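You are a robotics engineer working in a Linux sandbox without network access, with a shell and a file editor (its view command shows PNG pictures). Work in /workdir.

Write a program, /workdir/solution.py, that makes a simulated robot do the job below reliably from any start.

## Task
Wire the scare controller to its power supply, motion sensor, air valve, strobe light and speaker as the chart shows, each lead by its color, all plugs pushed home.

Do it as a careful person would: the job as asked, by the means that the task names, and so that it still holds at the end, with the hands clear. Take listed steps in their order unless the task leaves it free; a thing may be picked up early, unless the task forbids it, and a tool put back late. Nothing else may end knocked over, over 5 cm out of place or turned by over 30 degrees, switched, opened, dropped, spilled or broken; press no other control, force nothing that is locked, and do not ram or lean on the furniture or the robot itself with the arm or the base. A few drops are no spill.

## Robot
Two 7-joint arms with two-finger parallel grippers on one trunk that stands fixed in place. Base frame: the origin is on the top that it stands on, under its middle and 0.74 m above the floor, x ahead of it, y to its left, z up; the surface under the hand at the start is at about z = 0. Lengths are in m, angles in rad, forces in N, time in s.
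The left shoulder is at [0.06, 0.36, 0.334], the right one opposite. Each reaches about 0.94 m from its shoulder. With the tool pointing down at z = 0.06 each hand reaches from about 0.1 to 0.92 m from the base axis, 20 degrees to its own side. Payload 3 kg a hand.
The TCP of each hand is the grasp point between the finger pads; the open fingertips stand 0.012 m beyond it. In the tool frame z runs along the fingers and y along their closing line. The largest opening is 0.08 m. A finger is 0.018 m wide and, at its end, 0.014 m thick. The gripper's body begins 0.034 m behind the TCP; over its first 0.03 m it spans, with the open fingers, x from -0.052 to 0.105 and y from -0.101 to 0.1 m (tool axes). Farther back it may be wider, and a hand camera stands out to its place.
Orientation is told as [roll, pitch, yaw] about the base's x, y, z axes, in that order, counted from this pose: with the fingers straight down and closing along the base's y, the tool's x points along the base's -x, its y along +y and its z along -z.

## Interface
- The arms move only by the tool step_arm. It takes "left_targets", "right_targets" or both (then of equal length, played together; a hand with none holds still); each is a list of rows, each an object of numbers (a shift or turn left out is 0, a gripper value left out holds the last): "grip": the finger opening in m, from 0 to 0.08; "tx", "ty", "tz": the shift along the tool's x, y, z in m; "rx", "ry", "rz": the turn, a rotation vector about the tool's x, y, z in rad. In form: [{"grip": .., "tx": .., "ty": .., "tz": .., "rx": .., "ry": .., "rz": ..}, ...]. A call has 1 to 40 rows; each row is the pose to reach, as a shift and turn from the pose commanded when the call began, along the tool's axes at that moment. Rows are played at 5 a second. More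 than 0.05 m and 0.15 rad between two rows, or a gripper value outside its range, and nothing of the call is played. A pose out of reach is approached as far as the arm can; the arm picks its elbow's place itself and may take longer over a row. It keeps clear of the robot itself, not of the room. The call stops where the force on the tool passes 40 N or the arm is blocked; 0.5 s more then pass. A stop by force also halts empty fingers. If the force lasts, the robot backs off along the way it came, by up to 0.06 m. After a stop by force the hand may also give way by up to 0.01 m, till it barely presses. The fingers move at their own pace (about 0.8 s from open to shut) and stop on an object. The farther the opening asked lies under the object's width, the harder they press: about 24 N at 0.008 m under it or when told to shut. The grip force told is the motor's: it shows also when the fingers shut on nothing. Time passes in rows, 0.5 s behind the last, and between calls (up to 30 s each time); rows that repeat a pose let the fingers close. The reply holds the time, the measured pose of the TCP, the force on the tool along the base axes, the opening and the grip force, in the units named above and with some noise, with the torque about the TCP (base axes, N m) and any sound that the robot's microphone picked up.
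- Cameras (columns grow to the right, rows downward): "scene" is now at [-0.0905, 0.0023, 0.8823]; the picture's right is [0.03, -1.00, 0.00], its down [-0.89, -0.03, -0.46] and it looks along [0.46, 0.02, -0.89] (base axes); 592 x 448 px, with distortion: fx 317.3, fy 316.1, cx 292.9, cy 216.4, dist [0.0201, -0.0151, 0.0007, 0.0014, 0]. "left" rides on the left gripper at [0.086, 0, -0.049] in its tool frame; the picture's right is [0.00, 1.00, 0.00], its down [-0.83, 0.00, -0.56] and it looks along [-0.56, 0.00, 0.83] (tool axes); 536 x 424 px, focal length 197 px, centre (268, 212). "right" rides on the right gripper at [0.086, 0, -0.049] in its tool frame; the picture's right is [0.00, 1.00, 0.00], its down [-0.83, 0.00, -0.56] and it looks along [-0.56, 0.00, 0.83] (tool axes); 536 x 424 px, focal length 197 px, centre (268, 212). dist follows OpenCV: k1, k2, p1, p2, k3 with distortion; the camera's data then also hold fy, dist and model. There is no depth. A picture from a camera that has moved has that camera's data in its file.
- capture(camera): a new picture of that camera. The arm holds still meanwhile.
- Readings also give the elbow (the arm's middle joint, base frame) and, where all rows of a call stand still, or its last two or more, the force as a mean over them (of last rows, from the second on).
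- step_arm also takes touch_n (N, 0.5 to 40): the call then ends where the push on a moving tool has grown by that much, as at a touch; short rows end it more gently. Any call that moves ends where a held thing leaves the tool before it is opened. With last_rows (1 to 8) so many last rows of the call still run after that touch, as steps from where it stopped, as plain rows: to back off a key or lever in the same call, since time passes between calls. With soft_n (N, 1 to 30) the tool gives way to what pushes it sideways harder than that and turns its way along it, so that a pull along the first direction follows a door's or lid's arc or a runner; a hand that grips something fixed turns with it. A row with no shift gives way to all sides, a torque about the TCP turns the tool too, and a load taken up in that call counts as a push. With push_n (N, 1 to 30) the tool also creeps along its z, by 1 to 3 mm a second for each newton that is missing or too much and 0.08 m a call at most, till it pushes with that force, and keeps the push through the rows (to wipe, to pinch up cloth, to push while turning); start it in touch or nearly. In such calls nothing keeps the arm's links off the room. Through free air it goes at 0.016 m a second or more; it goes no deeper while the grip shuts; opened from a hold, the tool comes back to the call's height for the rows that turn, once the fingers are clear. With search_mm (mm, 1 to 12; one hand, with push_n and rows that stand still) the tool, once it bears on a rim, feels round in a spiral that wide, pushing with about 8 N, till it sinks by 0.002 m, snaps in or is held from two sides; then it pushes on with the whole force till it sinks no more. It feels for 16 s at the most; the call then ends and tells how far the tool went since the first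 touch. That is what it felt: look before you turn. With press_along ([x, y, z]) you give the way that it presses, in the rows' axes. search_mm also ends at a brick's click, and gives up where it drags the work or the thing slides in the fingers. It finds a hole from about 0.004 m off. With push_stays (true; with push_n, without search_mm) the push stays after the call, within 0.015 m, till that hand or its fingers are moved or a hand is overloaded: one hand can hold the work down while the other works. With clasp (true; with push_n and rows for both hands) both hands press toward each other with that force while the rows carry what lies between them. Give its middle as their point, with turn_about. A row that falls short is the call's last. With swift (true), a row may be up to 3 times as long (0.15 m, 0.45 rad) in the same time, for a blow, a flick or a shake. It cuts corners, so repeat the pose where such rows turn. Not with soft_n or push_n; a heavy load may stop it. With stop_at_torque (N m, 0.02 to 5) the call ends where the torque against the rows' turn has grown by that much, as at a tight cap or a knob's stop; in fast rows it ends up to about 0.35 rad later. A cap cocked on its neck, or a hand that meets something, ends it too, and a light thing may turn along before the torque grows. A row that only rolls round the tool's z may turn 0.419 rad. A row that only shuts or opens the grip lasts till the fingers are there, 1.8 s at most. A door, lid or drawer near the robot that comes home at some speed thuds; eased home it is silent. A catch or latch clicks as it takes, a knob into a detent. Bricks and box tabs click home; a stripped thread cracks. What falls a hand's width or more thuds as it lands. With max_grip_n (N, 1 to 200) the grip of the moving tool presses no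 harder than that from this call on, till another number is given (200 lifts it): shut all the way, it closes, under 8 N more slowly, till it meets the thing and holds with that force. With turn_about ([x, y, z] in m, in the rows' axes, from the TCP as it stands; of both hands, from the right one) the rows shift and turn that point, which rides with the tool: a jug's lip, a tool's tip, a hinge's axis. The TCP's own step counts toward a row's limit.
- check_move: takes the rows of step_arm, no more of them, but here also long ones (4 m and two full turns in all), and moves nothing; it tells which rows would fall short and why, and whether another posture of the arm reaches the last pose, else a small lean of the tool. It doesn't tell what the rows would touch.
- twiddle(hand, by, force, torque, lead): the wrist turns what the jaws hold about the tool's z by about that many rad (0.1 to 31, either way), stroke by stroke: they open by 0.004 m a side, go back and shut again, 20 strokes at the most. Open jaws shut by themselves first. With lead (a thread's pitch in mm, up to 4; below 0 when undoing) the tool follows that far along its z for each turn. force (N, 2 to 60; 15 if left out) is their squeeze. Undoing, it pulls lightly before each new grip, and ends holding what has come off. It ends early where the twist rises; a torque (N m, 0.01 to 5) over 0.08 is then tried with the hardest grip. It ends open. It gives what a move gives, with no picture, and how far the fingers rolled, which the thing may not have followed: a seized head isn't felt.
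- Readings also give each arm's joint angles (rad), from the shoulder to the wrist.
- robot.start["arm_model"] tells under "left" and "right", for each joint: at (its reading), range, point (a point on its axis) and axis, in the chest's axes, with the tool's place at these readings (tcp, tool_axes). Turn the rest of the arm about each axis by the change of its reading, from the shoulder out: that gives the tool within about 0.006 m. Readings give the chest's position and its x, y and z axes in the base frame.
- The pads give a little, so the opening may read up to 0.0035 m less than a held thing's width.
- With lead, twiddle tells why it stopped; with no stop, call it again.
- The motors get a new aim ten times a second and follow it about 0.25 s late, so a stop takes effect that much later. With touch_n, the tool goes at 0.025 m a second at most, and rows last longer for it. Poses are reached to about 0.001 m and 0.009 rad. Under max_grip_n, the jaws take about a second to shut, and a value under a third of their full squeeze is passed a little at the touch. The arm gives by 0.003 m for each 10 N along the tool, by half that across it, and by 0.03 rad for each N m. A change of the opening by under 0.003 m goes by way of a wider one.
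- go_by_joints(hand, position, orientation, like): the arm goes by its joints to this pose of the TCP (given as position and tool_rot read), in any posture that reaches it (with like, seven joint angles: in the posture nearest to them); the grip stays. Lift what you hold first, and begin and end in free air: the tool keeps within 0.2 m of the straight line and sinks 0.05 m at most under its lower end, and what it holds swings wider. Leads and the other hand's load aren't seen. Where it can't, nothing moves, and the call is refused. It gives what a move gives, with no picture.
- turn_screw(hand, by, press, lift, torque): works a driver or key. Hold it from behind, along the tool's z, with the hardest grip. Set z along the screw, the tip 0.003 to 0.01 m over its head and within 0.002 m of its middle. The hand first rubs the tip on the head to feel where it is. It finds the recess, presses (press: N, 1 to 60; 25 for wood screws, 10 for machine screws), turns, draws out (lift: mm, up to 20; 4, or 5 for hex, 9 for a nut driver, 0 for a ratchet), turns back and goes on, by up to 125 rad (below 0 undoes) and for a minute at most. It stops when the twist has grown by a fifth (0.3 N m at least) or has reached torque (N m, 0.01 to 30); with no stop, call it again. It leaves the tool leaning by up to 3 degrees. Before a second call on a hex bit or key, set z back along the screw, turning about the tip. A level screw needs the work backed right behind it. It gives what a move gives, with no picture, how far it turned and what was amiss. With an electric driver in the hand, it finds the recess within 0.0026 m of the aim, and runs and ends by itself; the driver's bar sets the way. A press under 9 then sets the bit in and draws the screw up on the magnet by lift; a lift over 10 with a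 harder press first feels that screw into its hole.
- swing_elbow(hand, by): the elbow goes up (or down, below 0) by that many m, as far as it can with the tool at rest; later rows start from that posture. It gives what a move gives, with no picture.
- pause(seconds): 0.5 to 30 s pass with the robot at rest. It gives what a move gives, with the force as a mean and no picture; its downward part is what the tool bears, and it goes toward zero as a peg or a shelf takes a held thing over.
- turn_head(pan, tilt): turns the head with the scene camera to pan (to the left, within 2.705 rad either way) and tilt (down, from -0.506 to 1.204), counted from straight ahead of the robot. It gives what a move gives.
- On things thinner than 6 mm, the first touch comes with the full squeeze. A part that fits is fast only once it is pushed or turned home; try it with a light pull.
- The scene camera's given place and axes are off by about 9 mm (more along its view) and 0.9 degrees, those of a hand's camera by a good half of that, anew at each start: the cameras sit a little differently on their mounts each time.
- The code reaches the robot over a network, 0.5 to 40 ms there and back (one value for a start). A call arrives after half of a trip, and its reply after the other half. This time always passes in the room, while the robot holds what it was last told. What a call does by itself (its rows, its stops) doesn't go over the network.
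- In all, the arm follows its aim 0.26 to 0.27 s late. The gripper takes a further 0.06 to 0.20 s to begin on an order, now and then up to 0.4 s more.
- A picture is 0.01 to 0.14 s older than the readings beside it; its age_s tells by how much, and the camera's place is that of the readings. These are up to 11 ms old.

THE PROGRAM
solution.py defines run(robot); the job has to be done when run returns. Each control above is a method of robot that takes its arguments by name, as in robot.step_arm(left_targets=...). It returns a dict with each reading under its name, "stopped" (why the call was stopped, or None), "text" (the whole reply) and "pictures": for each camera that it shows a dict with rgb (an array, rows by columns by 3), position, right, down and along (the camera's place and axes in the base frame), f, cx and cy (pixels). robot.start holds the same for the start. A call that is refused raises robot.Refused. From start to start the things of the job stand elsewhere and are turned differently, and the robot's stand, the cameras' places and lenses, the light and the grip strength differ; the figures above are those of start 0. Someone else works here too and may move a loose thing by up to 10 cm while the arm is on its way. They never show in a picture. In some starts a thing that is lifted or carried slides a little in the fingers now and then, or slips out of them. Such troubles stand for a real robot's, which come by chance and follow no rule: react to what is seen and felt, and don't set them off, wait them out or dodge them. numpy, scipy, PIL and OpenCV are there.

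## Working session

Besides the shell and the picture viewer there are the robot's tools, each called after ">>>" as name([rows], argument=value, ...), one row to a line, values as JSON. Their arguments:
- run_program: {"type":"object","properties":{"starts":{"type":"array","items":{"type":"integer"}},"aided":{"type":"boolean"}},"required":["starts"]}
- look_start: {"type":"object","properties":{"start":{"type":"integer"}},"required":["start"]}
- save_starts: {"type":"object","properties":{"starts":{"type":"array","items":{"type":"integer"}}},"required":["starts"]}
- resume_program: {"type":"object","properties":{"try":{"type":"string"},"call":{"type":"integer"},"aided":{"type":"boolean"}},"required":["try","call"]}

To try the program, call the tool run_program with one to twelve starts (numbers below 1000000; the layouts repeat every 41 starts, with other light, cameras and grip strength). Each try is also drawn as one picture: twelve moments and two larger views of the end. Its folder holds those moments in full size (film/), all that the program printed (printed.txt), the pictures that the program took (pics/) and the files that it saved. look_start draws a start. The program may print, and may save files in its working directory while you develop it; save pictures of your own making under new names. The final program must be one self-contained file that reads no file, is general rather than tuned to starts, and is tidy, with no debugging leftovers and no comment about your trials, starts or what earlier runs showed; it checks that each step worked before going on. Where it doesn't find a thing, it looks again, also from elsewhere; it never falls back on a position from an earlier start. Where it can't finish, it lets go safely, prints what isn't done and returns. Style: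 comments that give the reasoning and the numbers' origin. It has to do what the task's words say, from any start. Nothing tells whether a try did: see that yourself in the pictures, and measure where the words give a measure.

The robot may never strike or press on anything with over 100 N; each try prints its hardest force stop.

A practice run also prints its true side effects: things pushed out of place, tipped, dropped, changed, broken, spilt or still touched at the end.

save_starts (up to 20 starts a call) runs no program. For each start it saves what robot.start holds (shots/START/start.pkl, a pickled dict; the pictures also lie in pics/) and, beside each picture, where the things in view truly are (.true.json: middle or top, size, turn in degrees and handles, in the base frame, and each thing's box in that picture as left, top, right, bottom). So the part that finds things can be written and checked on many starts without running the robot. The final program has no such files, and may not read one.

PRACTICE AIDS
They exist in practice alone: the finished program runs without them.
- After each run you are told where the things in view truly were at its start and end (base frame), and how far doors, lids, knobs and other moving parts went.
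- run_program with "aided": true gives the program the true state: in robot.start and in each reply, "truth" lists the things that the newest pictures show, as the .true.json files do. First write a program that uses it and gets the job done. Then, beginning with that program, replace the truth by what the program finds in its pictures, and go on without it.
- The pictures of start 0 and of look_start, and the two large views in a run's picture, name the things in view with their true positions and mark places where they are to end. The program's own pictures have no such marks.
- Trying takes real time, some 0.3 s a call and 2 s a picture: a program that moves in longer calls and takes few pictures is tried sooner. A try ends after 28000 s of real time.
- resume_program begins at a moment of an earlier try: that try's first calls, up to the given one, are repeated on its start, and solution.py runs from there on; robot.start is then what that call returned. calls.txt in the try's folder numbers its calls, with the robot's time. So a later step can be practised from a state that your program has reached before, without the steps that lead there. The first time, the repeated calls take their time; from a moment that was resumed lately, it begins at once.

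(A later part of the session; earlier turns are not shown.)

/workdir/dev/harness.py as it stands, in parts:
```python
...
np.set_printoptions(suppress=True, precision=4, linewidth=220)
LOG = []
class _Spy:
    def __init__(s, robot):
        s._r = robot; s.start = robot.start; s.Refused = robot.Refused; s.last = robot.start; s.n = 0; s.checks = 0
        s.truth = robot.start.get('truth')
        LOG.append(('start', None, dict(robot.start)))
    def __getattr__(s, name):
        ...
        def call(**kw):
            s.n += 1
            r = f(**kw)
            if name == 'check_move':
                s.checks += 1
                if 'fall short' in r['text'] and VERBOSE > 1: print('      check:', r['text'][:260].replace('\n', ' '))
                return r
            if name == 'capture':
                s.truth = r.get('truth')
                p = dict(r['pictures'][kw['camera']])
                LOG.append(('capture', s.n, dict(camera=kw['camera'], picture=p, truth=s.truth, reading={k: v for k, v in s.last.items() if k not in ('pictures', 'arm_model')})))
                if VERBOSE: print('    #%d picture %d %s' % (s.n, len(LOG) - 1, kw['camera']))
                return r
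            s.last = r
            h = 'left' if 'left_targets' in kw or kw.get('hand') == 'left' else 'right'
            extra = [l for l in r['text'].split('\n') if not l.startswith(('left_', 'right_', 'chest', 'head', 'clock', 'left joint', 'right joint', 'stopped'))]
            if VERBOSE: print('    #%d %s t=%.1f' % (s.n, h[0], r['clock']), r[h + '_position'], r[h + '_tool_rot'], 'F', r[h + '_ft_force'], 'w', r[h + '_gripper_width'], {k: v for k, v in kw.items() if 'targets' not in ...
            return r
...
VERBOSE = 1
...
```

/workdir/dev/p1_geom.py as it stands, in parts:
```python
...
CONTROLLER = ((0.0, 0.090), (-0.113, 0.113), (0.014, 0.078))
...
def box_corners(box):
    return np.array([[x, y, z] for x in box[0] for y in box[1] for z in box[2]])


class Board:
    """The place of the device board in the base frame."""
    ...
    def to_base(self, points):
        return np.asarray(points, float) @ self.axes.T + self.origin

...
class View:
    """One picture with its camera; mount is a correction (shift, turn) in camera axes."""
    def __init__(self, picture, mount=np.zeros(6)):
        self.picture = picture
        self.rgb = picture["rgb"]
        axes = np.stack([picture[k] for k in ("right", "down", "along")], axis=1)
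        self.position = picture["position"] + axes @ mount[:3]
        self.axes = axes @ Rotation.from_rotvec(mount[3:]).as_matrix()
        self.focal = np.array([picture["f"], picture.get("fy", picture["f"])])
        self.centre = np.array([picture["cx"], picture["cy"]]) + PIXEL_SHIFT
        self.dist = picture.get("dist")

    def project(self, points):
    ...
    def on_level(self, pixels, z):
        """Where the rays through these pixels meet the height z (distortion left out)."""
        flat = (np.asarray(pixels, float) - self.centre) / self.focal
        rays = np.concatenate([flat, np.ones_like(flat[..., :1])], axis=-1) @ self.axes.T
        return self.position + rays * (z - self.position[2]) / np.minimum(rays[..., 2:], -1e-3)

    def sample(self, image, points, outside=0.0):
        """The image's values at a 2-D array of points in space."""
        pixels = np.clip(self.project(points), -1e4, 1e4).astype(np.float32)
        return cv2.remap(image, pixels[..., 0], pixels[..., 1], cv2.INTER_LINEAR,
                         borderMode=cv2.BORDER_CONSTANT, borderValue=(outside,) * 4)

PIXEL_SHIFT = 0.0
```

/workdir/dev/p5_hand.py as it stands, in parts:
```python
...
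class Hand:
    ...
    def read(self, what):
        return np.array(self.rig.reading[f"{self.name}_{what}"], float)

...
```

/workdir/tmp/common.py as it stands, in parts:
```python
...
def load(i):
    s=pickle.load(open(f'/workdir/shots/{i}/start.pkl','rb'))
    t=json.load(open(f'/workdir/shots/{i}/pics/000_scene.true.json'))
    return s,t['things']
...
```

>>> run_program(starts=[3,16,20,24], aided=true)

```text
start 3: the program ran to its end; ended at 58 s after 47 calls; force stops 0; side effects: none; picture: runs/009_start3/film.png
truly, at the start (base frame, m): yellow lead middle [0.383, 0.044, 0.004]; yellow plug middle [0.332, 0.278, 0.007], turned 11.0 degrees; yellow plug middle [0.43, -0.19, 0.007], turned -176.0 degrees; black lead middle [0.248, 0.013, 0.003]; black plug middle [0.288, 0.247, 0.008], turned -136.0 degrees; black plug middle [0.209, -0.221, 0.007], turned -9.0 degrees; green lead middle [0.276, 0.046, 0.004]; green plug middle [0.268, 0.32, 0.007], turned -178.0 degrees; green plug middle [0.289, -0.227, 0.007], turned 1.0 degrees; blue lead middle [0.388, -0.094, 0.003]; blue plug middle [0.421, 0.141, 0.007], turned 175.0 degrees; blue plug middle [0.355, -0.328, 0.007], turned -9.0 degrees; red lead middle [0.27, -0.079, 0.003]; red plug middle [0.293, 0.155, 0.007], turned -178.0 degrees; red plug middle [0.251, -0.314, 0.007], turned -5.0 degrees; wiring chart middle [0.678, 0.016, 0.133], turned -92.0 degrees
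truly, at the end (base frame, m): yellow lead middle [0.383, 0.044, 0.004]; yellow plug middle [0.332, 0.278, 0.007], turned 11.0 degrees; yellow plug middle [0.43, -0.19, 0.007], turned -176.0 degrees; black lead middle [0.248, 0.013, 0.003]; black plug middle [0.288, 0.247, 0.008], turned -136.0 degrees; black plug middle [0.209, -0.221, 0.007], turned -9.0 degrees; green lead middle [0.276, 0.046, 0.004]; green plug middle [0.268, 0.32, 0.007], turned -178.0 degrees; green plug middle [0.289, -0.227, 0.007], turned 1.0 degrees; blue lead middle [0.388, -0.094, 0.003]; blue plug middle [0.421, 0.141, 0.007], turned 175.0 degrees; blue plug middle [0.355, -0.328, 0.007], turned -9.0 degrees; red lead middle [0.27, -0.079, 0.003]; red plug middle [0.293, 0.155, 0.007], turned -178.0 degrees; red plug middle [0.251, -0.314, 0.007], turned -5.0 degrees
08   
    #8 picture 3 right
    #9 r t=11.8 [0.4047, 0.0345, 0.1082] [-0.005, -0.345, 0.004] F [-0.8, 0.4, -0.5] w 0.08   
    #10 picture 4 right
    #11 r t=14.0 [0.4056, -0.0045, 0.1156] [-0.001, -0.351, 0.791] F [0.3, -0.2, 0.5] w 0.08   
    #12 picture 5 right
    #13 r t=17.6 [0.4062, 0.0759, 0.1146] [-0.002, -0.346, -0.782] F [-0.6, 0.3, -0.1] w 0.08   
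    #14 picture 6 right
    #15 r t=20.1 [0.3362, 0.0339, 0.1099] [0.003, 0.263, 0.007] F [-0.2, 0.5, -0.6] w 0.08   
    #16 picture 7 right
    #17 r t=21.9 [0.3949, 0.2159, 0.1097] [-0.005, -0.316, 0.007] F [-0.2, -0.5, -0.3] w 0.08   
    #18 picture 8 right
    #19 r t=23.1 [0.395, 0.2723, 0.1099] [0.002, -0.314, 0.003] F [0.4, 0.0, -0.3] w 0.08   
    #20 picture 9 right
    #21 r t=25.5 [0.4226, 0.1371, 0.2229] [0.005, 0.59, 0.002] F [-0.2, 0.1, 0.1] w 0.08   
    #22 picture 10 right
    #23 r t=28.1 [0.4229, -0.1836, 0.2185] [-0.003, 0.599, -0.005] F [0.0, 0.2, -0.3] w 0.08   
    #24 picture 11 right
    #25 r t=30.6 [0.5021, -0.3596, 0.5518] [0.001, -0.005, 0.007] F [-0.3, 0.0, -0.5] w 0.08   
    #26 l t=33.7 [0.4176, -0.0006, 0.3017] [0.0, 0.0, 0.0] F [0.1, -1.1, -0.1] w 0.0801   
    #27 l t=35.7 [0.4363, 0.0354, 0.2397] [0.005, -0.7, 0.003] F [0.3, -0.1, 0.5] w 0.0801   
    #28 picture 12 left
    #29 l t=37.4 [0.3743, 0.0348, 0.1503] [-0.009, -0.174, 0.002] F [0.7, 0.3, 0.3] w 0.0801   
    #30 picture 13 left
    #31 l t=38.6 [0.4074, 0.0358, 0.1104] [0.007, -0.351, 0.005] F [-0.7, -0.3, 0.2] w 0.0801   
    #32 picture 14 left
    #33 l t=40.8 [0.4059, 0.0752, 0.1145] [-0.004, -0.349, -0.78] F [0.0, -0.1, 0.6] w 0.0801   
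    #34 picture 15 left
    #35 l t=44.4 [0.405, -0.0046, 0.1152] [0.004, -0.343, 0.789] F [-0.3, -0.3, -0.1] w 0.0801   
    #36 picture 16 left
    #37 l t=46.9 [0.337, 0.0347, 0.11] [0.002, 0.253, 0.005] F [0.1, 0.4, 0.6] w 0.0801   
    #38 picture 17 left
    #39 l t=48.7 [0.3942, -0.1328, 0.1092] [0.0, -0.307, 0.004] F [-0.5, -0.3, -0.6] w 0.0801   
    #40 picture 18 left
    #41 l t=50.1 [0.3968, -0.2268, 0.11] [0.0, -0.316, 0.003] F [0.1, 0.3, 0.6] w 0.0801   
    #42 picture 19 left
    #43 l t=52.5 [0.4247, -0.1842, 0.2216] [0.003, 0.592, 0.002] F [0.2, 0.7, -0.6] w 0.0801   
    #44 picture 20 left
    #45 l t=54.9 [0.425, 0.1355, 0.218] [-0.003, 0.592, -0.002] F [-0.2, 0.9, -0.7] w 0.0801   
    #46 picture 21 left
    #47 l t=57.6 [0.5011, 0.3595, 0.5484] [0.001, 0.002, -0.003] F [-0.2, 0.3, -0.1] w 0.0801   
calls 47 checks 0 real s 79 clock 57.6

start 16: the program ran to its end; ended at 60 s after 47 calls; force stops 0; side effects: none; picture: runs/009_start16/film.png
truly, at the start (base frame, m): yellow lead middle [0.37, -0.059, 0.003]; yellow plug middle [0.331, 0.177, 0.007], turned -170.0 degrees; yellow plug middle [0.422, -0.292, 0.007], turned 10.0 degrees; black lead middle [0.298, -0.273, 0.003]; black plug middle [0.26, -0.039, 0.007], turned -165.0 degrees; black plug middle [0.318, -0.509, 0.007], turned -176.0 degrees; green lead middle [0.289, -0.005, 0.003]; green plug middle [0.241, 0.265, 0.007], turned 10.0 degrees; green plug middle [0.334, -0.277, 0.007], turned -171.0 degrees; blue lead middle [0.372, -0.169, 0.004]; blue plug middle [0.372, 0.067, 0.007], turned 3.0 degrees; blue plug middle [0.376, -0.406, 0.007], turned -180.0 degrees; red lead middle [0.244, -0.138, 0.003]; red plug middle [0.232, 0.099, 0.007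], turned 3.0 degrees; red plug middle [0.254, -0.376, 0.007], turned 3.0 degrees; wiring chart middle [0.673, -0.093, 0.133], turned -88.0 degrees
truly, at the end (base frame, m): yellow lead middle [0.37, -0.059, 0.003]; yellow plug middle [0.331, 0.177, 0.007], turned -170.0 degrees; yellow plug middle [0.422, -0.292, 0.007], turned 10.0 degrees; black lead middle [0.298, -0.273, 0.003]; black plug middle [0.26, -0.039, 0.007], turned -165.0 degrees; black plug middle [0.318, -0.509, 0.007], turned -176.0 degrees; green lead middle [0.289, -0.005, 0.003]; green plug middle [0.241, 0.265, 0.007], turned 10.0 degrees; green plug middle [0.334, -0.277, 0.007], turned -171.0 degrees; blue lead middle [0.372, -0.169, 0.004]; blue plug middle [0.372, 0.067, 0.007], turned 3.0 degrees; blue plug middle [0.376, -0.406, 0.007], turned -180.0 degrees; red lead middle [0.244, -0.138, 0.003]; red plug middle [0.232, 0.099, 0.007], turned 3.0 degrees; red plug middle [0.254, -0.376, 0.007], turned 3.0 degrees
9   
    #10 picture 4 right
    #11 r t=15.3 [0.44, -0.1196, 0.1166] [-0.004, -0.351, 0.799] F [0.0, -0.5, -0.1] w 0.0799   
    #12 picture 5 right
    #13 r t=18.9 [0.439, -0.0391, 0.1142] [-0.005, -0.348, -0.775] F [-0.2, -0.5, 0.1] w 0.0799   
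    #14 picture 6 right
    #15 r t=21.5 [0.3688, -0.0795, 0.1113] [0.005, 0.262, 0.01] F [-0.8, -1.1, -1.0] w 0.0799   
    #16 picture 7 right
    #17 r t=23.3 [0.4279, 0.1012, 0.1086] [-0.004, -0.311, 0.016] F [-0.3, -0.1, 0.4] w 0.0799   
    #18 picture 8 right
    #19 r t=24.5 [0.427, 0.1607, 0.1112] [0.004, -0.314, 0.007] F [-0.6, -1.0, 0.2] w 0.0799   
    #20 picture 9 right
    #21 r t=26.9 [0.4244, 0.0204, 0.2197] [0.001, 0.592, 0.0] F [0.7, 0.1, -0.2] w 0.0799   
    #22 picture 10 right
    #23 r t=29.5 [0.4235, -0.2986, 0.2205] [0.001, 0.592, -0.002] F [0.6, 0.5, 0.1] w 0.0799   
    #24 picture 11 right
    #25 r t=31.9 [0.5001, -0.3577, 0.5492] [-0.003, 0.004, 0.0] F [0.4, -0.3, -0.9] w 0.0799   
    #26 l t=35.0 [0.4187, 0.0003, 0.3019] [0.002, 0.0, 0.0] F [-0.1, -0.4, -0.7] w 0.08   
    #27 l t=37.0 [0.47, -0.0785, 0.24] [0.0, -0.696, 0.012] F [0.1, 0.1, -0.1] w 0.08   
    #28 picture 12 left
    #29 l t=38.8 [0.4107, -0.0794, 0.1492] [-0.002, -0.178, 0.011] F [0.2, 0.8, 0.5] w 0.08   
    #30 picture 13 left
    #31 l t=40.0 [0.4381, -0.0789, 0.1096] [0.0, -0.351, 0.005] F [0.5, -0.8, 0.5] w 0.08   
    #32 picture 14 left
    #33 l t=42.2 [0.4398, -0.0393, 0.1154] [-0.002, -0.353, -0.775] F [0.9, 0.6, 0.5] w 0.08   
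    #34 picture 15 left
    #35 l t=45.8 [0.4407, -0.1184, 0.1148] [0.009, -0.351, 0.796] F [0.2, 0.0, 0.3] w 0.08   
    #36 picture 16 left
    #37 l t=48.4 [0.369, -0.0804, 0.1098] [-0.007, 0.264, 0.007] F [-0.4, 0.9, 0.1] w 0.08   
    #38 picture 17 left
    #39 l t=50.2 [0.4309, -0.2482, 0.1094] [0.005, -0.316, 0.011] F [-0.1, 0.4, 0.0] w 0.08   
    #40 picture 18 left
    #41 l t=51.8 [0.4329, -0.3396, 0.1107] [-0.002, -0.312, 0.012] F [0.5, 0.0, 0.1] w 0.08   
    #42 picture 19 left
    #43 l t=53.8 [0.4236, -0.3044, 0.1992] [-0.002, 0.42, 0.002] F [-0.4, 0.2, -0.4] w 0.08   left hand out of reach, approached as far as the arm can: row 7 (row 7: the arm is stretched; short by 0.007 m and 0.052 rad)
    #44 picture 20 left
    #45 l t=56.7 [0.4251, 0.0212, 0.2203] [0.003, 0.595, -0.003] F [0.1, -0.7, 0.8] w 0.08   
    #46 picture 21 left
    #47 l t=59.9 [0.5004, 0.3601, 0.5507] [-0.002, 0.004, 0.007] F [0.1, -0.2, 0.0] w 0.08   
calls 47 checks 0 real s 81 clock 59.9

start 20: the program ran to its end; ended at 58 s after 47 calls; force stops 0; side effects: none; picture: runs/009_start20/film.png
truly, at the start (base frame, m): yellow lead middle [0.376, 0.043, 0.003]; yellow plug middle [0.379, 0.283, 0.007], turned 179.0 degrees; yellow plug middle [0.37, -0.197, 0.007], turned 0.0 degrees; black lead middle [0.323, -0.158, 0.004]; black plug middle [0.287, 0.076, 0.007], turned -108.0 degrees; black plug middle [0.345, -0.395, 0.007], turned -172.0 degrees; green lead middle [0.306, 0.132, 0.003]; green plug middle [0.343, 0.404, 0.007], turned -8.0 degrees; green plug middle [0.267, -0.141, 0.007], turned 172.0 degrees; blue lead middle [0.398, -0.073, 0.003]; blue plug middle [0.4, 0.165, 0.007], turned -179.0 degrees; blue plug middle [0.389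, -0.311, 0.007], turned 4.0 degrees; red lead middle [0.298, -0.07, 0.003]; red plug middle [0.325, 0.165, 0.007], turned -5.0 degrees; red plug middle [0.278, -0.306, 0.007], turned -6.0 degrees; wiring chart middle [0.68, 0.139, 0.133], turned -90.0 degrees
truly, at the end (base frame, m): yellow lead middle [0.376, 0.043, 0.003]; yellow plug middle [0.379, 0.283, 0.007], turned 179.0 degrees; yellow plug middle [0.37, -0.197, 0.007], turned 0.0 degrees; black lead middle [0.323, -0.158, 0.004]; black plug middle [0.287, 0.076, 0.007], turned -108.0 degrees; black plug middle [0.345, -0.395, 0.007], turned -172.0 degrees; green lead middle [0.306, 0.132, 0.003]; green plug middle [0.343, 0.404, 0.007], turned -8.0 degrees; green plug middle [0.267, -0.141, 0.007], turned 172.0 degrees; blue lead middle [0.398, -0.073, 0.003]; blue plug middle [0.4, 0.165, 0.007], turned -179.0 degrees; blue plug middle [0.389, -0.311, 0.007], turned 4.0 degrees; red lead middle [0.298, -0.07, 0.003]; red plug middle [0.325, 0.165, 0.007], turned -5.0 degrees; red plug middle [0.278, -0.306, 0.007], turned -6.0 degrees
   #8 picture 3 right
    #9 r t=12.3 [0.3864, 0.0849, 0.1103] [0.002, -0.347, 0.007] F [0.0, -0.9, 0.0] w 0.0799   
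    #10 picture 4 right
    #11 r t=14.5 [0.3868, 0.0446, 0.1147] [0.0, -0.349, 0.793] F [-0.7, 0.4, -0.9] w 0.0799   
    #12 picture 5 right
    #13 r t=18.0 [0.3869, 0.1238, 0.1148] [-0.001, -0.349, -0.784] F [0.6, -0.1, 0.1] w 0.0799   
    #14 picture 6 right
    #15 r t=20.6 [0.3173, 0.0838, 0.1102] [0.005, 0.26, 0.005] F [0.2, -0.1, 0.2] w 0.0799   
    #16 picture 7 right
    #17 r t=22.4 [0.3739, 0.2637, 0.1092] [-0.005, -0.314, 0.01] F [-0.5, -0.3, 0.2] w 0.0799   
    #18 picture 8 right
    #19 r t=23.5 [0.3754, 0.324, 0.1094] [-0.002, -0.312, 0.009] F [0.0, -0.3, 0.5] w 0.0799   
    #20 picture 9 right
    #21 r t=25.9 [0.4236, 0.1846, 0.2215] [0.003, 0.592, -0.001] F [-0.6, -0.3, -0.5] w 0.0799   
    #22 picture 10 right
    #23 r t=28.4 [0.4241, -0.1363, 0.2188] [0.003, 0.592, -0.003] F [-0.4, -0.6, -0.1] w 0.0799   
    #24 picture 11 right
    #25 r t=31.2 [0.5008, -0.3584, 0.551] [-0.003, 0.004, 0.007] F [0.3, 0.9, 0.0] w 0.0799   
    #26 l t=34.3 [0.42, -0.0018, 0.3008] [0.0, 0.0, 0.0] F [-0.8, -0.4, -0.6] w 0.0799   
    #27 l t=36.2 [0.4165, 0.0857, 0.2398] [0.003, -0.696, 0.007] F [-0.3, 0.2, -0.1] w 0.0799   
    #28 picture 12 left
    #29 l t=38.0 [0.3569, 0.0842, 0.1504] [-0.002, -0.176, 0.006] F [1.0, -0.4, 0.8] w 0.0799   
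    #30 picture 13 left
    #31 l t=39.3 [0.3875, 0.0831, 0.1094] [0.003, -0.353, 0.003] F [0.3, -0.5, -0.2] w 0.0799   
    #32 picture 14 left
    #33 l t=41.5 [0.3869, 0.1247, 0.1145] [-0.002, -0.353, -0.786] F [0.6, 0.2, 1.1] w 0.0799   
    #34 picture 15 left
    #35 l t=45.2 [0.3867, 0.0447, 0.1154] [0.0, -0.344, 0.796] F [-0.1, 0.0, 0.7] w 0.0799   
    #36 picture 16 left
    #37 l t=47.8 [0.3162, 0.084, 0.1103] [0.003, 0.26, 0.003] F [0.1, -0.1, -0.1] w 0.0799   
    #38 picture 17 left
    #39 l t=49.6 [0.3792, -0.086, 0.1106] [0.0, -0.309, 0.008] F [-1.1, 0.0, 0.5] w 0.0799   
    #40 picture 18 left
    #41 l t=50.9 [0.3776, -0.175, 0.1093] [0.005, -0.316, 0.002] F [0.5, 0.2, 0.3] w 0.0799   
    #42 picture 19 left
    #43 l t=53.3 [0.4229, -0.1356, 0.2191] [-0.003, 0.595, -0.003] F [0.1, -0.5, 0.1] w 0.0799   
    #44 picture 20 left
    #45 l t=55.6 [0.4242, 0.1851, 0.2198] [0.0, 0.593, 0.001] F [0.3, -0.3, 0.0] w 0.0799   
    #46 picture 21 left
    #47 l t=58.4 [0.4996, 0.3598, 0.5505] [-0.005, 0.0, 0.0] F [0.1, -0.4, 0.1] w 0.0799   
calls 47 checks 0 real s 83 clock 58.4

start 24: the program ran to its end; ended at 59 s after 47 calls; force stops 0; side effects: none; picture: runs/009_start24/film.png
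truly, at the start (base frame, m): yellow lead middle [0.394, 0.082, 0.003]; yellow plug middle [0.426, 0.32, 0.007], turned 172.0 degrees; yellow plug middle [0.362, -0.156, 0.007], turned -7.0 degrees; black lead middle [0.197, 0.01, 0.003]; black plug middle [0.227, 0.246, 0.007], turned -7.0 degrees; black plug middle [0.165, -0.225, 0.007], turned 172.0 degrees; green lead middle [0.289, 0.078, 0.003]; green plug middle [0.332, 0.349, 0.007], turned -7.0 degrees; green plug middle [0.244, -0.194, 0.007], turned 170.0 degrees; blue lead middle [0.42, -0.092, 0.003]; blue plug middle [0.424, 0.146, 0.007], turned -2.0 degrees; blue plug middle [0.424, -0.33, 0.007], turned 2.0 degrees; red lead middle [0.285, -0.07, 0.003]; red plug middle [0.338, 0.161, 0.007], turned -20.0 degrees; red plug middle [0.249, -0.305, 0.007], turned -7.0 degrees; wiring chart middle [0.673, 0.016, 0.133], turned -91.0 degrees
truly, at the end (base frame, m): yellow lead middle [0.394, 0.082, 0.003]; yellow plug middle [0.426, 0.32, 0.007], turned 172.0 degrees; yellow plug middle [0.362, -0.156, 0.007], turned -7.0 degrees; black lead middle [0.197, 0.01, 0.003]; black plug middle [0.227, 0.246, 0.007], turned -7.0 degrees; black plug middle [0.165, -0.225, 0.007], turned 172.0 degrees; green lead middle [0.289, 0.078, 0.003]; green plug middle [0.332, 0.349, 0.007], turned -7.0 degrees; green plug middle [0.244, -0.194, 0.007], turned 170.0 degrees; blue lead middle [0.42, -0.092, 0.003]; blue plug middle [0.424, 0.146, 0.007], turned -2.0 degrees; blue plug middle [0.424, -0.33, 0.007], turned 2.0 degrees; red lead middle [0.285, -0.07, 0.003]; red plug middle [0.338, 0.161, 0.007], turned -20.0 degrees; red plug middle [0.249, -0.305, 0.007], turned -7.0 degrees
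re 3 right
    #9 r t=12.9 [0.3951, 0.0532, 0.1107] [-0.002, -0.347, 0.011] F [0.0, 0.3, -0.4] w 0.0799   
    #10 picture 4 right
    #11 r t=15.8 [0.3973, 0.0149, 0.1146] [-0.005, -0.349, 0.805] F [0.3, 0.7, -0.1] w 0.0799   
    #12 picture 5 right
    #13 r t=19.4 [0.3956, 0.0947, 0.1136] [-0.004, -0.346, -0.777] F [-0.8, -0.2, 0.5] w 0.0799   
    #14 picture 6 right
    #15 r t=22.0 [0.327, 0.0539, 0.1105] [0.0, 0.254, 0.017] F [-1.0, 0.5, 0.2] w 0.0799   
    #16 picture 7 right
    #17 r t=23.7 [0.3843, 0.2324, 0.1086] [0.0, -0.309, 0.011] F [-0.4, -0.5, 0.5] w 0.0799   
    #18 picture 8 right
    #19 r t=24.9 [0.3823, 0.2948, 0.1123] [-0.002, -0.316, 0.01] F [0.6, 0.7, 0.4] w 0.0799   
    #20 picture 9 right
    #21 r t=27.3 [0.4237, 0.1559, 0.219] [0.007, 0.593, 0.002] F [0.2, 0.6, -0.5] w 0.0799   
    #22 picture 10 right
    #23 r t=29.9 [0.4267, -0.1662, 0.223] [-0.001, 0.595, 0.0] F [0.3, 0.6, 0.2] w 0.0799   
    #24 picture 11 right
    #25 r t=32.4 [0.4985, -0.3589, 0.5502] [-0.002, 0.002, 0.005] F [0.3, 0.6, -0.4] w 0.0799   
    #26 l t=35.4 [0.4195, -0.0011, 0.2966] [0.003, 0.0, 0.002] F [-0.5, 0.4, -0.7] w 0.0802   
    #27 l t=37.3 [0.4266, 0.0549, 0.2416] [-0.002, -0.7, 0.014] F [-0.2, -0.7, 0.6] w 0.0802   
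    #28 picture 12 left
    #29 l t=39.1 [0.3651, 0.0548, 0.1492] [-0.005, -0.174, 0.012] F [-0.7, -0.6, -0.1] w 0.0802   
    #30 picture 13 left
    #31 l t=40.3 [0.3967, 0.0544, 0.1101] [0.002, -0.351, 0.009] F [0.0, 0.3, -1.1] w 0.0802   
    #32 picture 14 left
    #33 l t=42.4 [0.3951, 0.0936, 0.1155] [0.004, -0.349, -0.775] F [-0.4, 0.5, -0.3] w 0.0802   
    #34 picture 15 left
    #35 l t=46.0 [0.3964, 0.0146, 0.1158] [0.002, -0.344, 0.796] F [0.6, -0.1, 1.0] w 0.0802   
    #36 picture 16 left
    #37 l t=48.6 [0.3267, 0.0527, 0.1105] [-0.003, 0.263, 0.01] F [0.6, -0.1, 0.6] w 0.0802   
    #38 picture 17 left
    #39 l t=50.4 [0.3878, -0.1149, 0.1104] [0.009, -0.316, 0.014] F [0.1, 0.3, -0.2] w 0.0802   
    #40 picture 18 left
    #41 l t=51.7 [0.3889, -0.2073, 0.1109] [-0.006, -0.316, 0.012] F [0.2, -0.1, 0.1] w 0.0802   
    #42 picture 19 left
    #43 l t=54.1 [0.425, -0.1633, 0.2179] [-0.005, 0.597, -0.005] F [-0.4, -0.3, 0.9] w 0.0802   
    #44 picture 20 left
    #45 l t=56.6 [0.4222, 0.1564, 0.2227] [0.005, 0.598, 0.002] F [-0.9, 0.4, 0.4] w 0.0802   
    #46 picture 21 left
    #47 l t=59.4 [0.499, 0.3586, 0.5493] [-0.002, -0.005, 0.004] F [0.0, 1.0, 0.2] w 0.0802   
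calls 47 checks 0 real s 81 clock 59.4
```

```bash
cd /workdir; cat > dev/logs.py <<'E'
import pickle,cv2,numpy as np
np.set_printoptions(suppress=True,precision=4,linewidth=200)
def load_log(run):
    L=pickle.load(open(f'/workdir/runs/{run}/log.pkl','rb'))
    for e in L:
        if e[0]=='capture': e[2]['picture']['rgb']=cv2.imdecode(e[2]['picture']['rgb'],1)
    return [e[2] for e in L]
def sheet(ims,cols=3,name='a',scale=1):
    ims=[cv2.resize(i,None,fx=scale,fy=scale,interpolation=cv2.INTER_CUBIC if scale>1 else cv2.INTER_AREA) if scale!=1 else i for i in ims]
    ims=[np.dstack([i]*3) if i.ndim==2 else i for i in ims]
    h=max(i.shape[0] for i in ims); w=max(i.shape[1] for i in ims)
    ims=[cv2.copyMakeBorder(np.ascontiguousarray(i),0,h-i.shape[0],0,w-i.shape[1],cv2.BORDER_CONSTANT) for i in ims]
    while len(ims)%cols: ims.append(ims[0]*0)
    cv2.imwrite(f'/workdir/tmp/{name}.png',np.vstack([np.hstack(ims[i:i+cols]) for i in range(0,len(ims),cols)])[:,:,::-1])
E
cd dev; python3 -c "
from logs import *
L=load_log('009_start16')
sheet([L[i]['picture']['rgb'] if i==1 else L[i]['picture']['rgb'][::-1,::-1] for i in (1,2,3,4,5,6,7,9,19,12,10,11)])
"
```

```text
(no output)
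```

View /workdir/tmp/a.png

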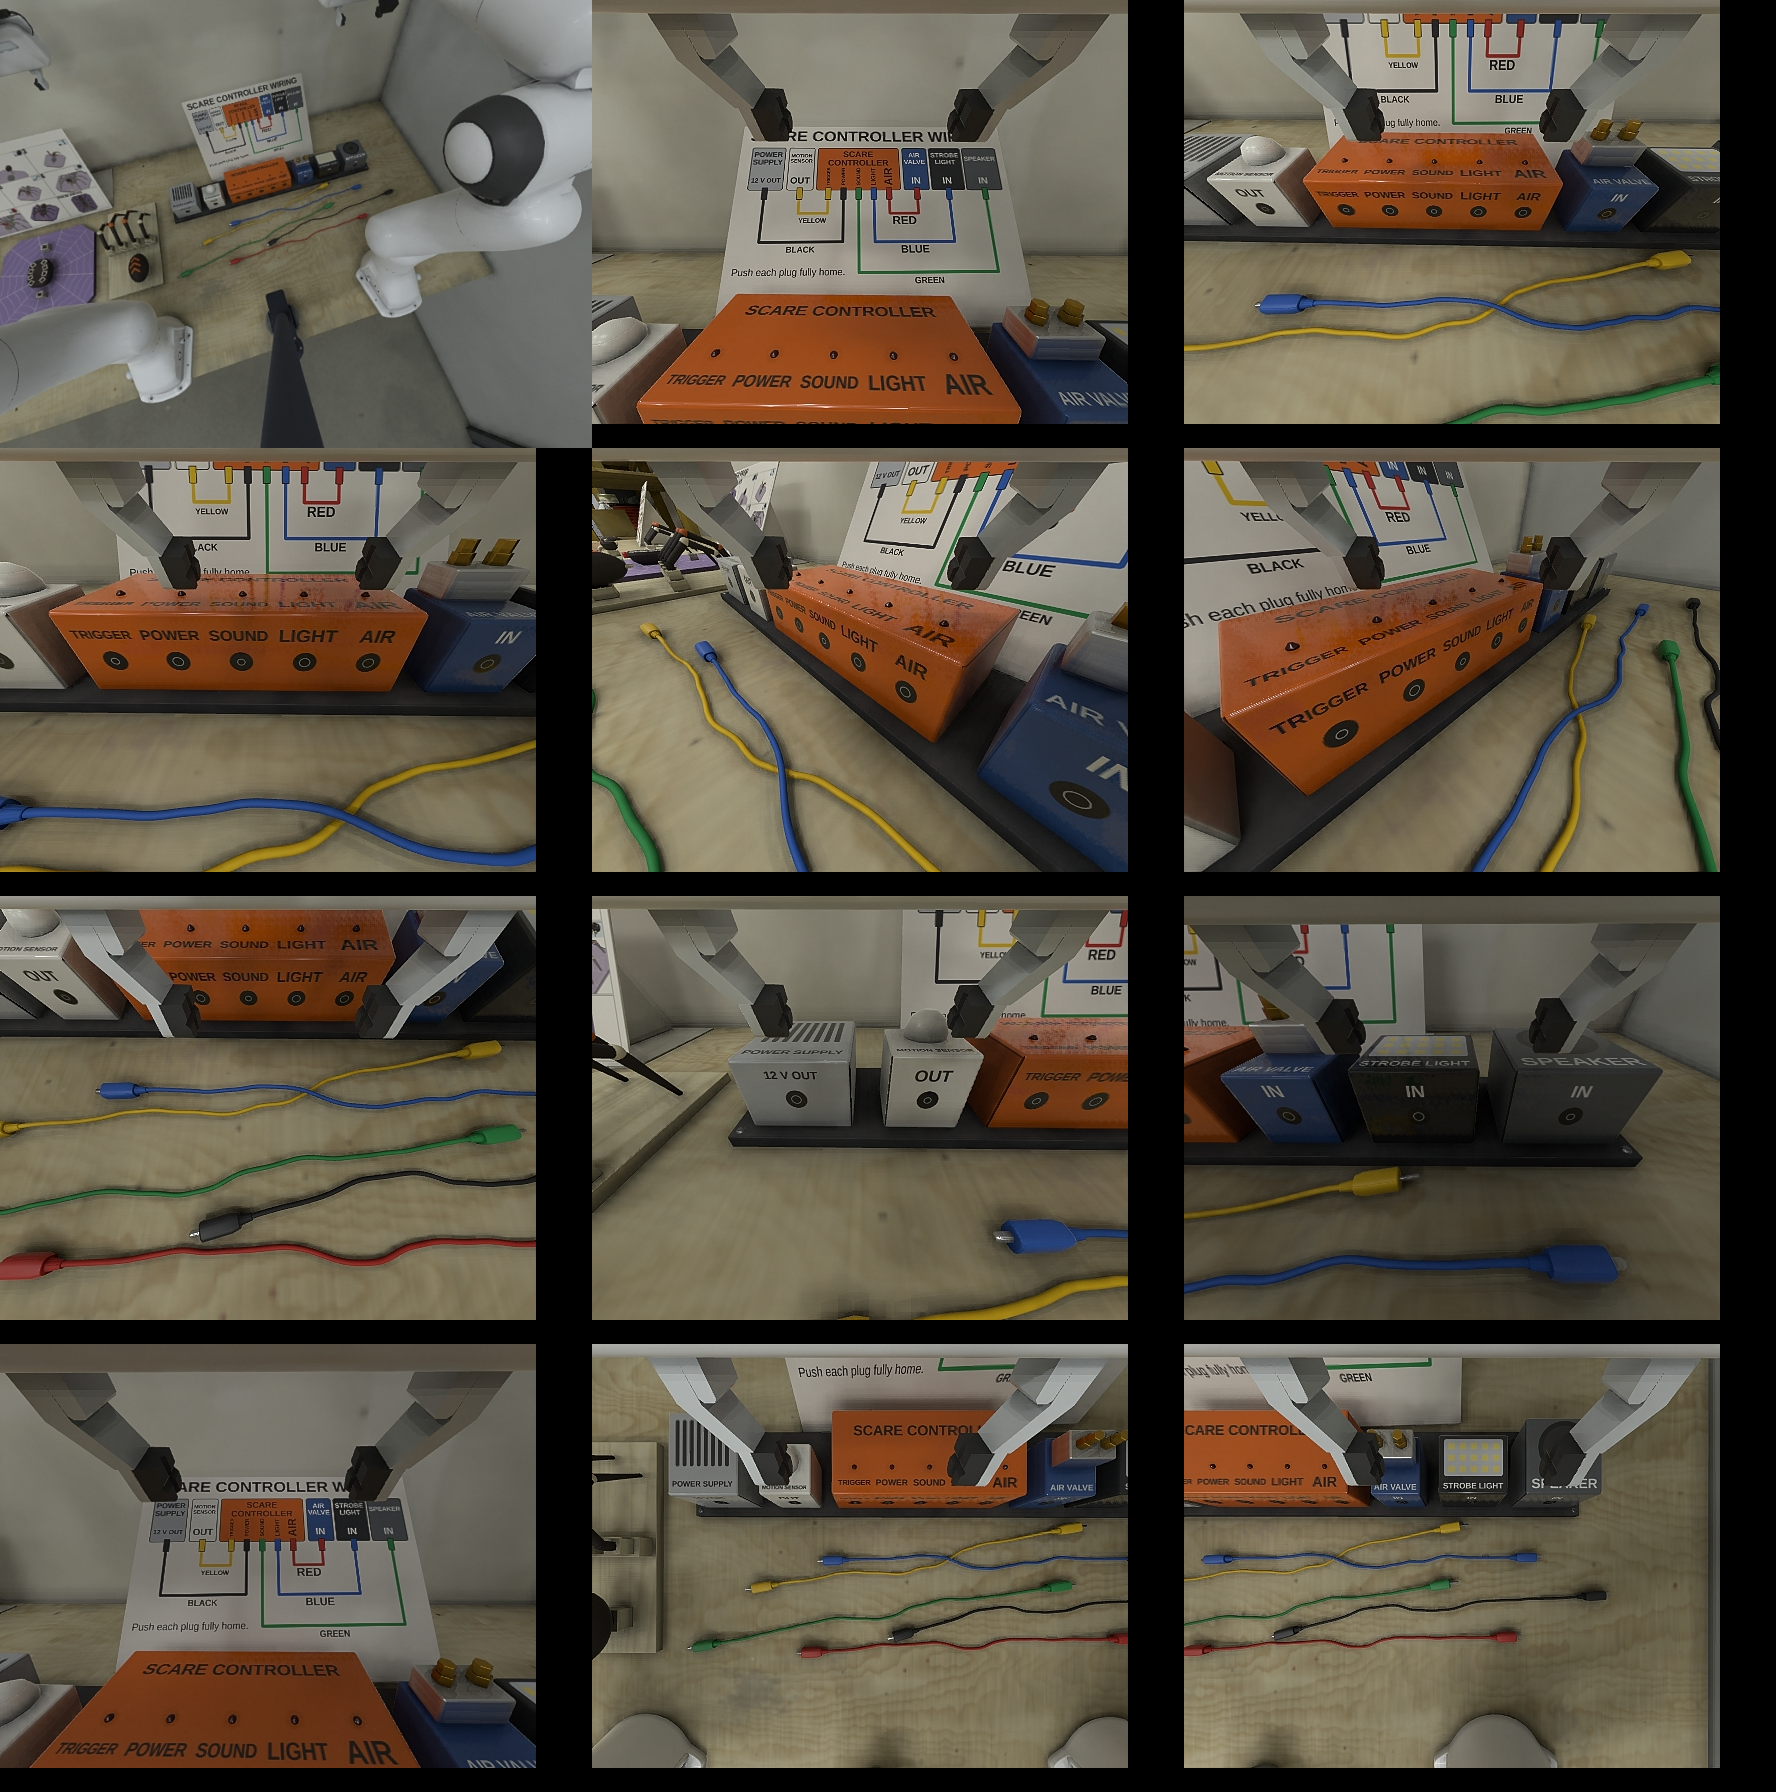

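```bash
cd /workdir/dev; python3 - <<'E'
s=open('p1_geom.py').read()
s=s.replace("\nPIXEL_SHIFT = 0.0\n","").replace('np.array([picture["cx"], picture["cy"]]) + PIXEL_SHIFT','np.array([picture["cx"], picture["cy"]]) - 0.5')
open('p1_geom.py','w').write(s)
h=open('harness.py').read()
h=h.replace("LOG = []\n","""LOG = []
_out = open('log.txt', 'w'); _print = print
def dbg(*a): _print(*a, file=_out, flush=True)
def print(*a):
    _print(*a); dbg('>>', *a)
""").replace("if VERBOSE: print(","if VERBOSE: dbg(").replace("VERBOSE > 1: print(","VERBOSE > 1: dbg(")
open('harness.py','w').write(h)
E
cat > p2_board.py <<'E'


# ---------------------------------------------------------------- finding the board
def is_orange(rgb):
    """The controller's paint, by colour ratios so that brightness doesn't matter."""
    red, green, blue = np.moveaxis(rgb.astype(np.float32) + 4, -1, 0)
    return (red > 1.65 * green) & (red < 4.0 * green) & (blue < 0.64 * green)


def rough_board(view):
    """The board to about 0.02 m, from the controller's outline; None if it isn't seen whole."""
    mask = is_orange(view.rgb).astype(np.uint8)
    for operation in (cv2.MORPH_CLOSE, cv2.MORPH_OPEN):      # lettering out, thin things out
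        mask = cv2.morphologyEx(mask, operation, np.ones((5, 5)))
    count, labels, stats, centres = cv2.connectedComponentsWithStats(mask)
    if count < 2:
        return None
    largest = 1 + np.argmax(stats[1:, cv2.CC_STAT_AREA])
    mask = (labels == largest).astype(np.float32)

    def mismatch(place):
        drawn = np.zeros(mask.shape, np.uint8)
        corners = view.project(Board(*place).to_base(box_corners(CONTROLLER)))
        cv2.fillConvexPoly(drawn, cv2.convexHull(np.round(corners * 16).astype(np.int32)), 255,
                           cv2.LINE_AA, 4)
        return np.abs(drawn / 255 - mask).sum() / mask.sum()

    middle = view.on_level(centres[largest], np.mean(CONTROLLER[2]))
    guess = np.array([middle[0] - np.mean(CONTROLLER[0]), middle[1], 0.0])
    simplex = np.vstack([guess, guess + np.diag([0.01, 0.01, 0.05])])
    best = minimize(mismatch, guess, method="Nelder-Mead",
                    options=dict(initial_simplex=simplex, xatol=3e-4, fatol=1e-3))
    return Board(*best.x) if best.fun < 0.3 else None
E
cat > t1.py <<'E'
from logs import *
exec(open('p1_geom.py').read()+open('p2_board.py').read())
L=load_log('009_start16')
b=rough_board(View(L[0]['pictures']['scene'])); print(b.origin,b.yaw)
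ims=[]
for i in (3,4,5,6,7,9,13,19):
    v=View(L[i]['picture'])
    Z,Y=np.meshgrid(np.arange(.09,0,-.0005),np.arange(.33,-.43,-.0005),indexing='ij')
    ims.append(cv2.convertScaleAbs(v.sample(v.rgb,b.to_base(np.stack([0*Y,Y,Z],-1))),alpha=1.6))
sheet(ims,1)
E
python3 t1.py
```

```text
[ 0.4669 -0.0791  0.    ] 0.011027389795370886
```

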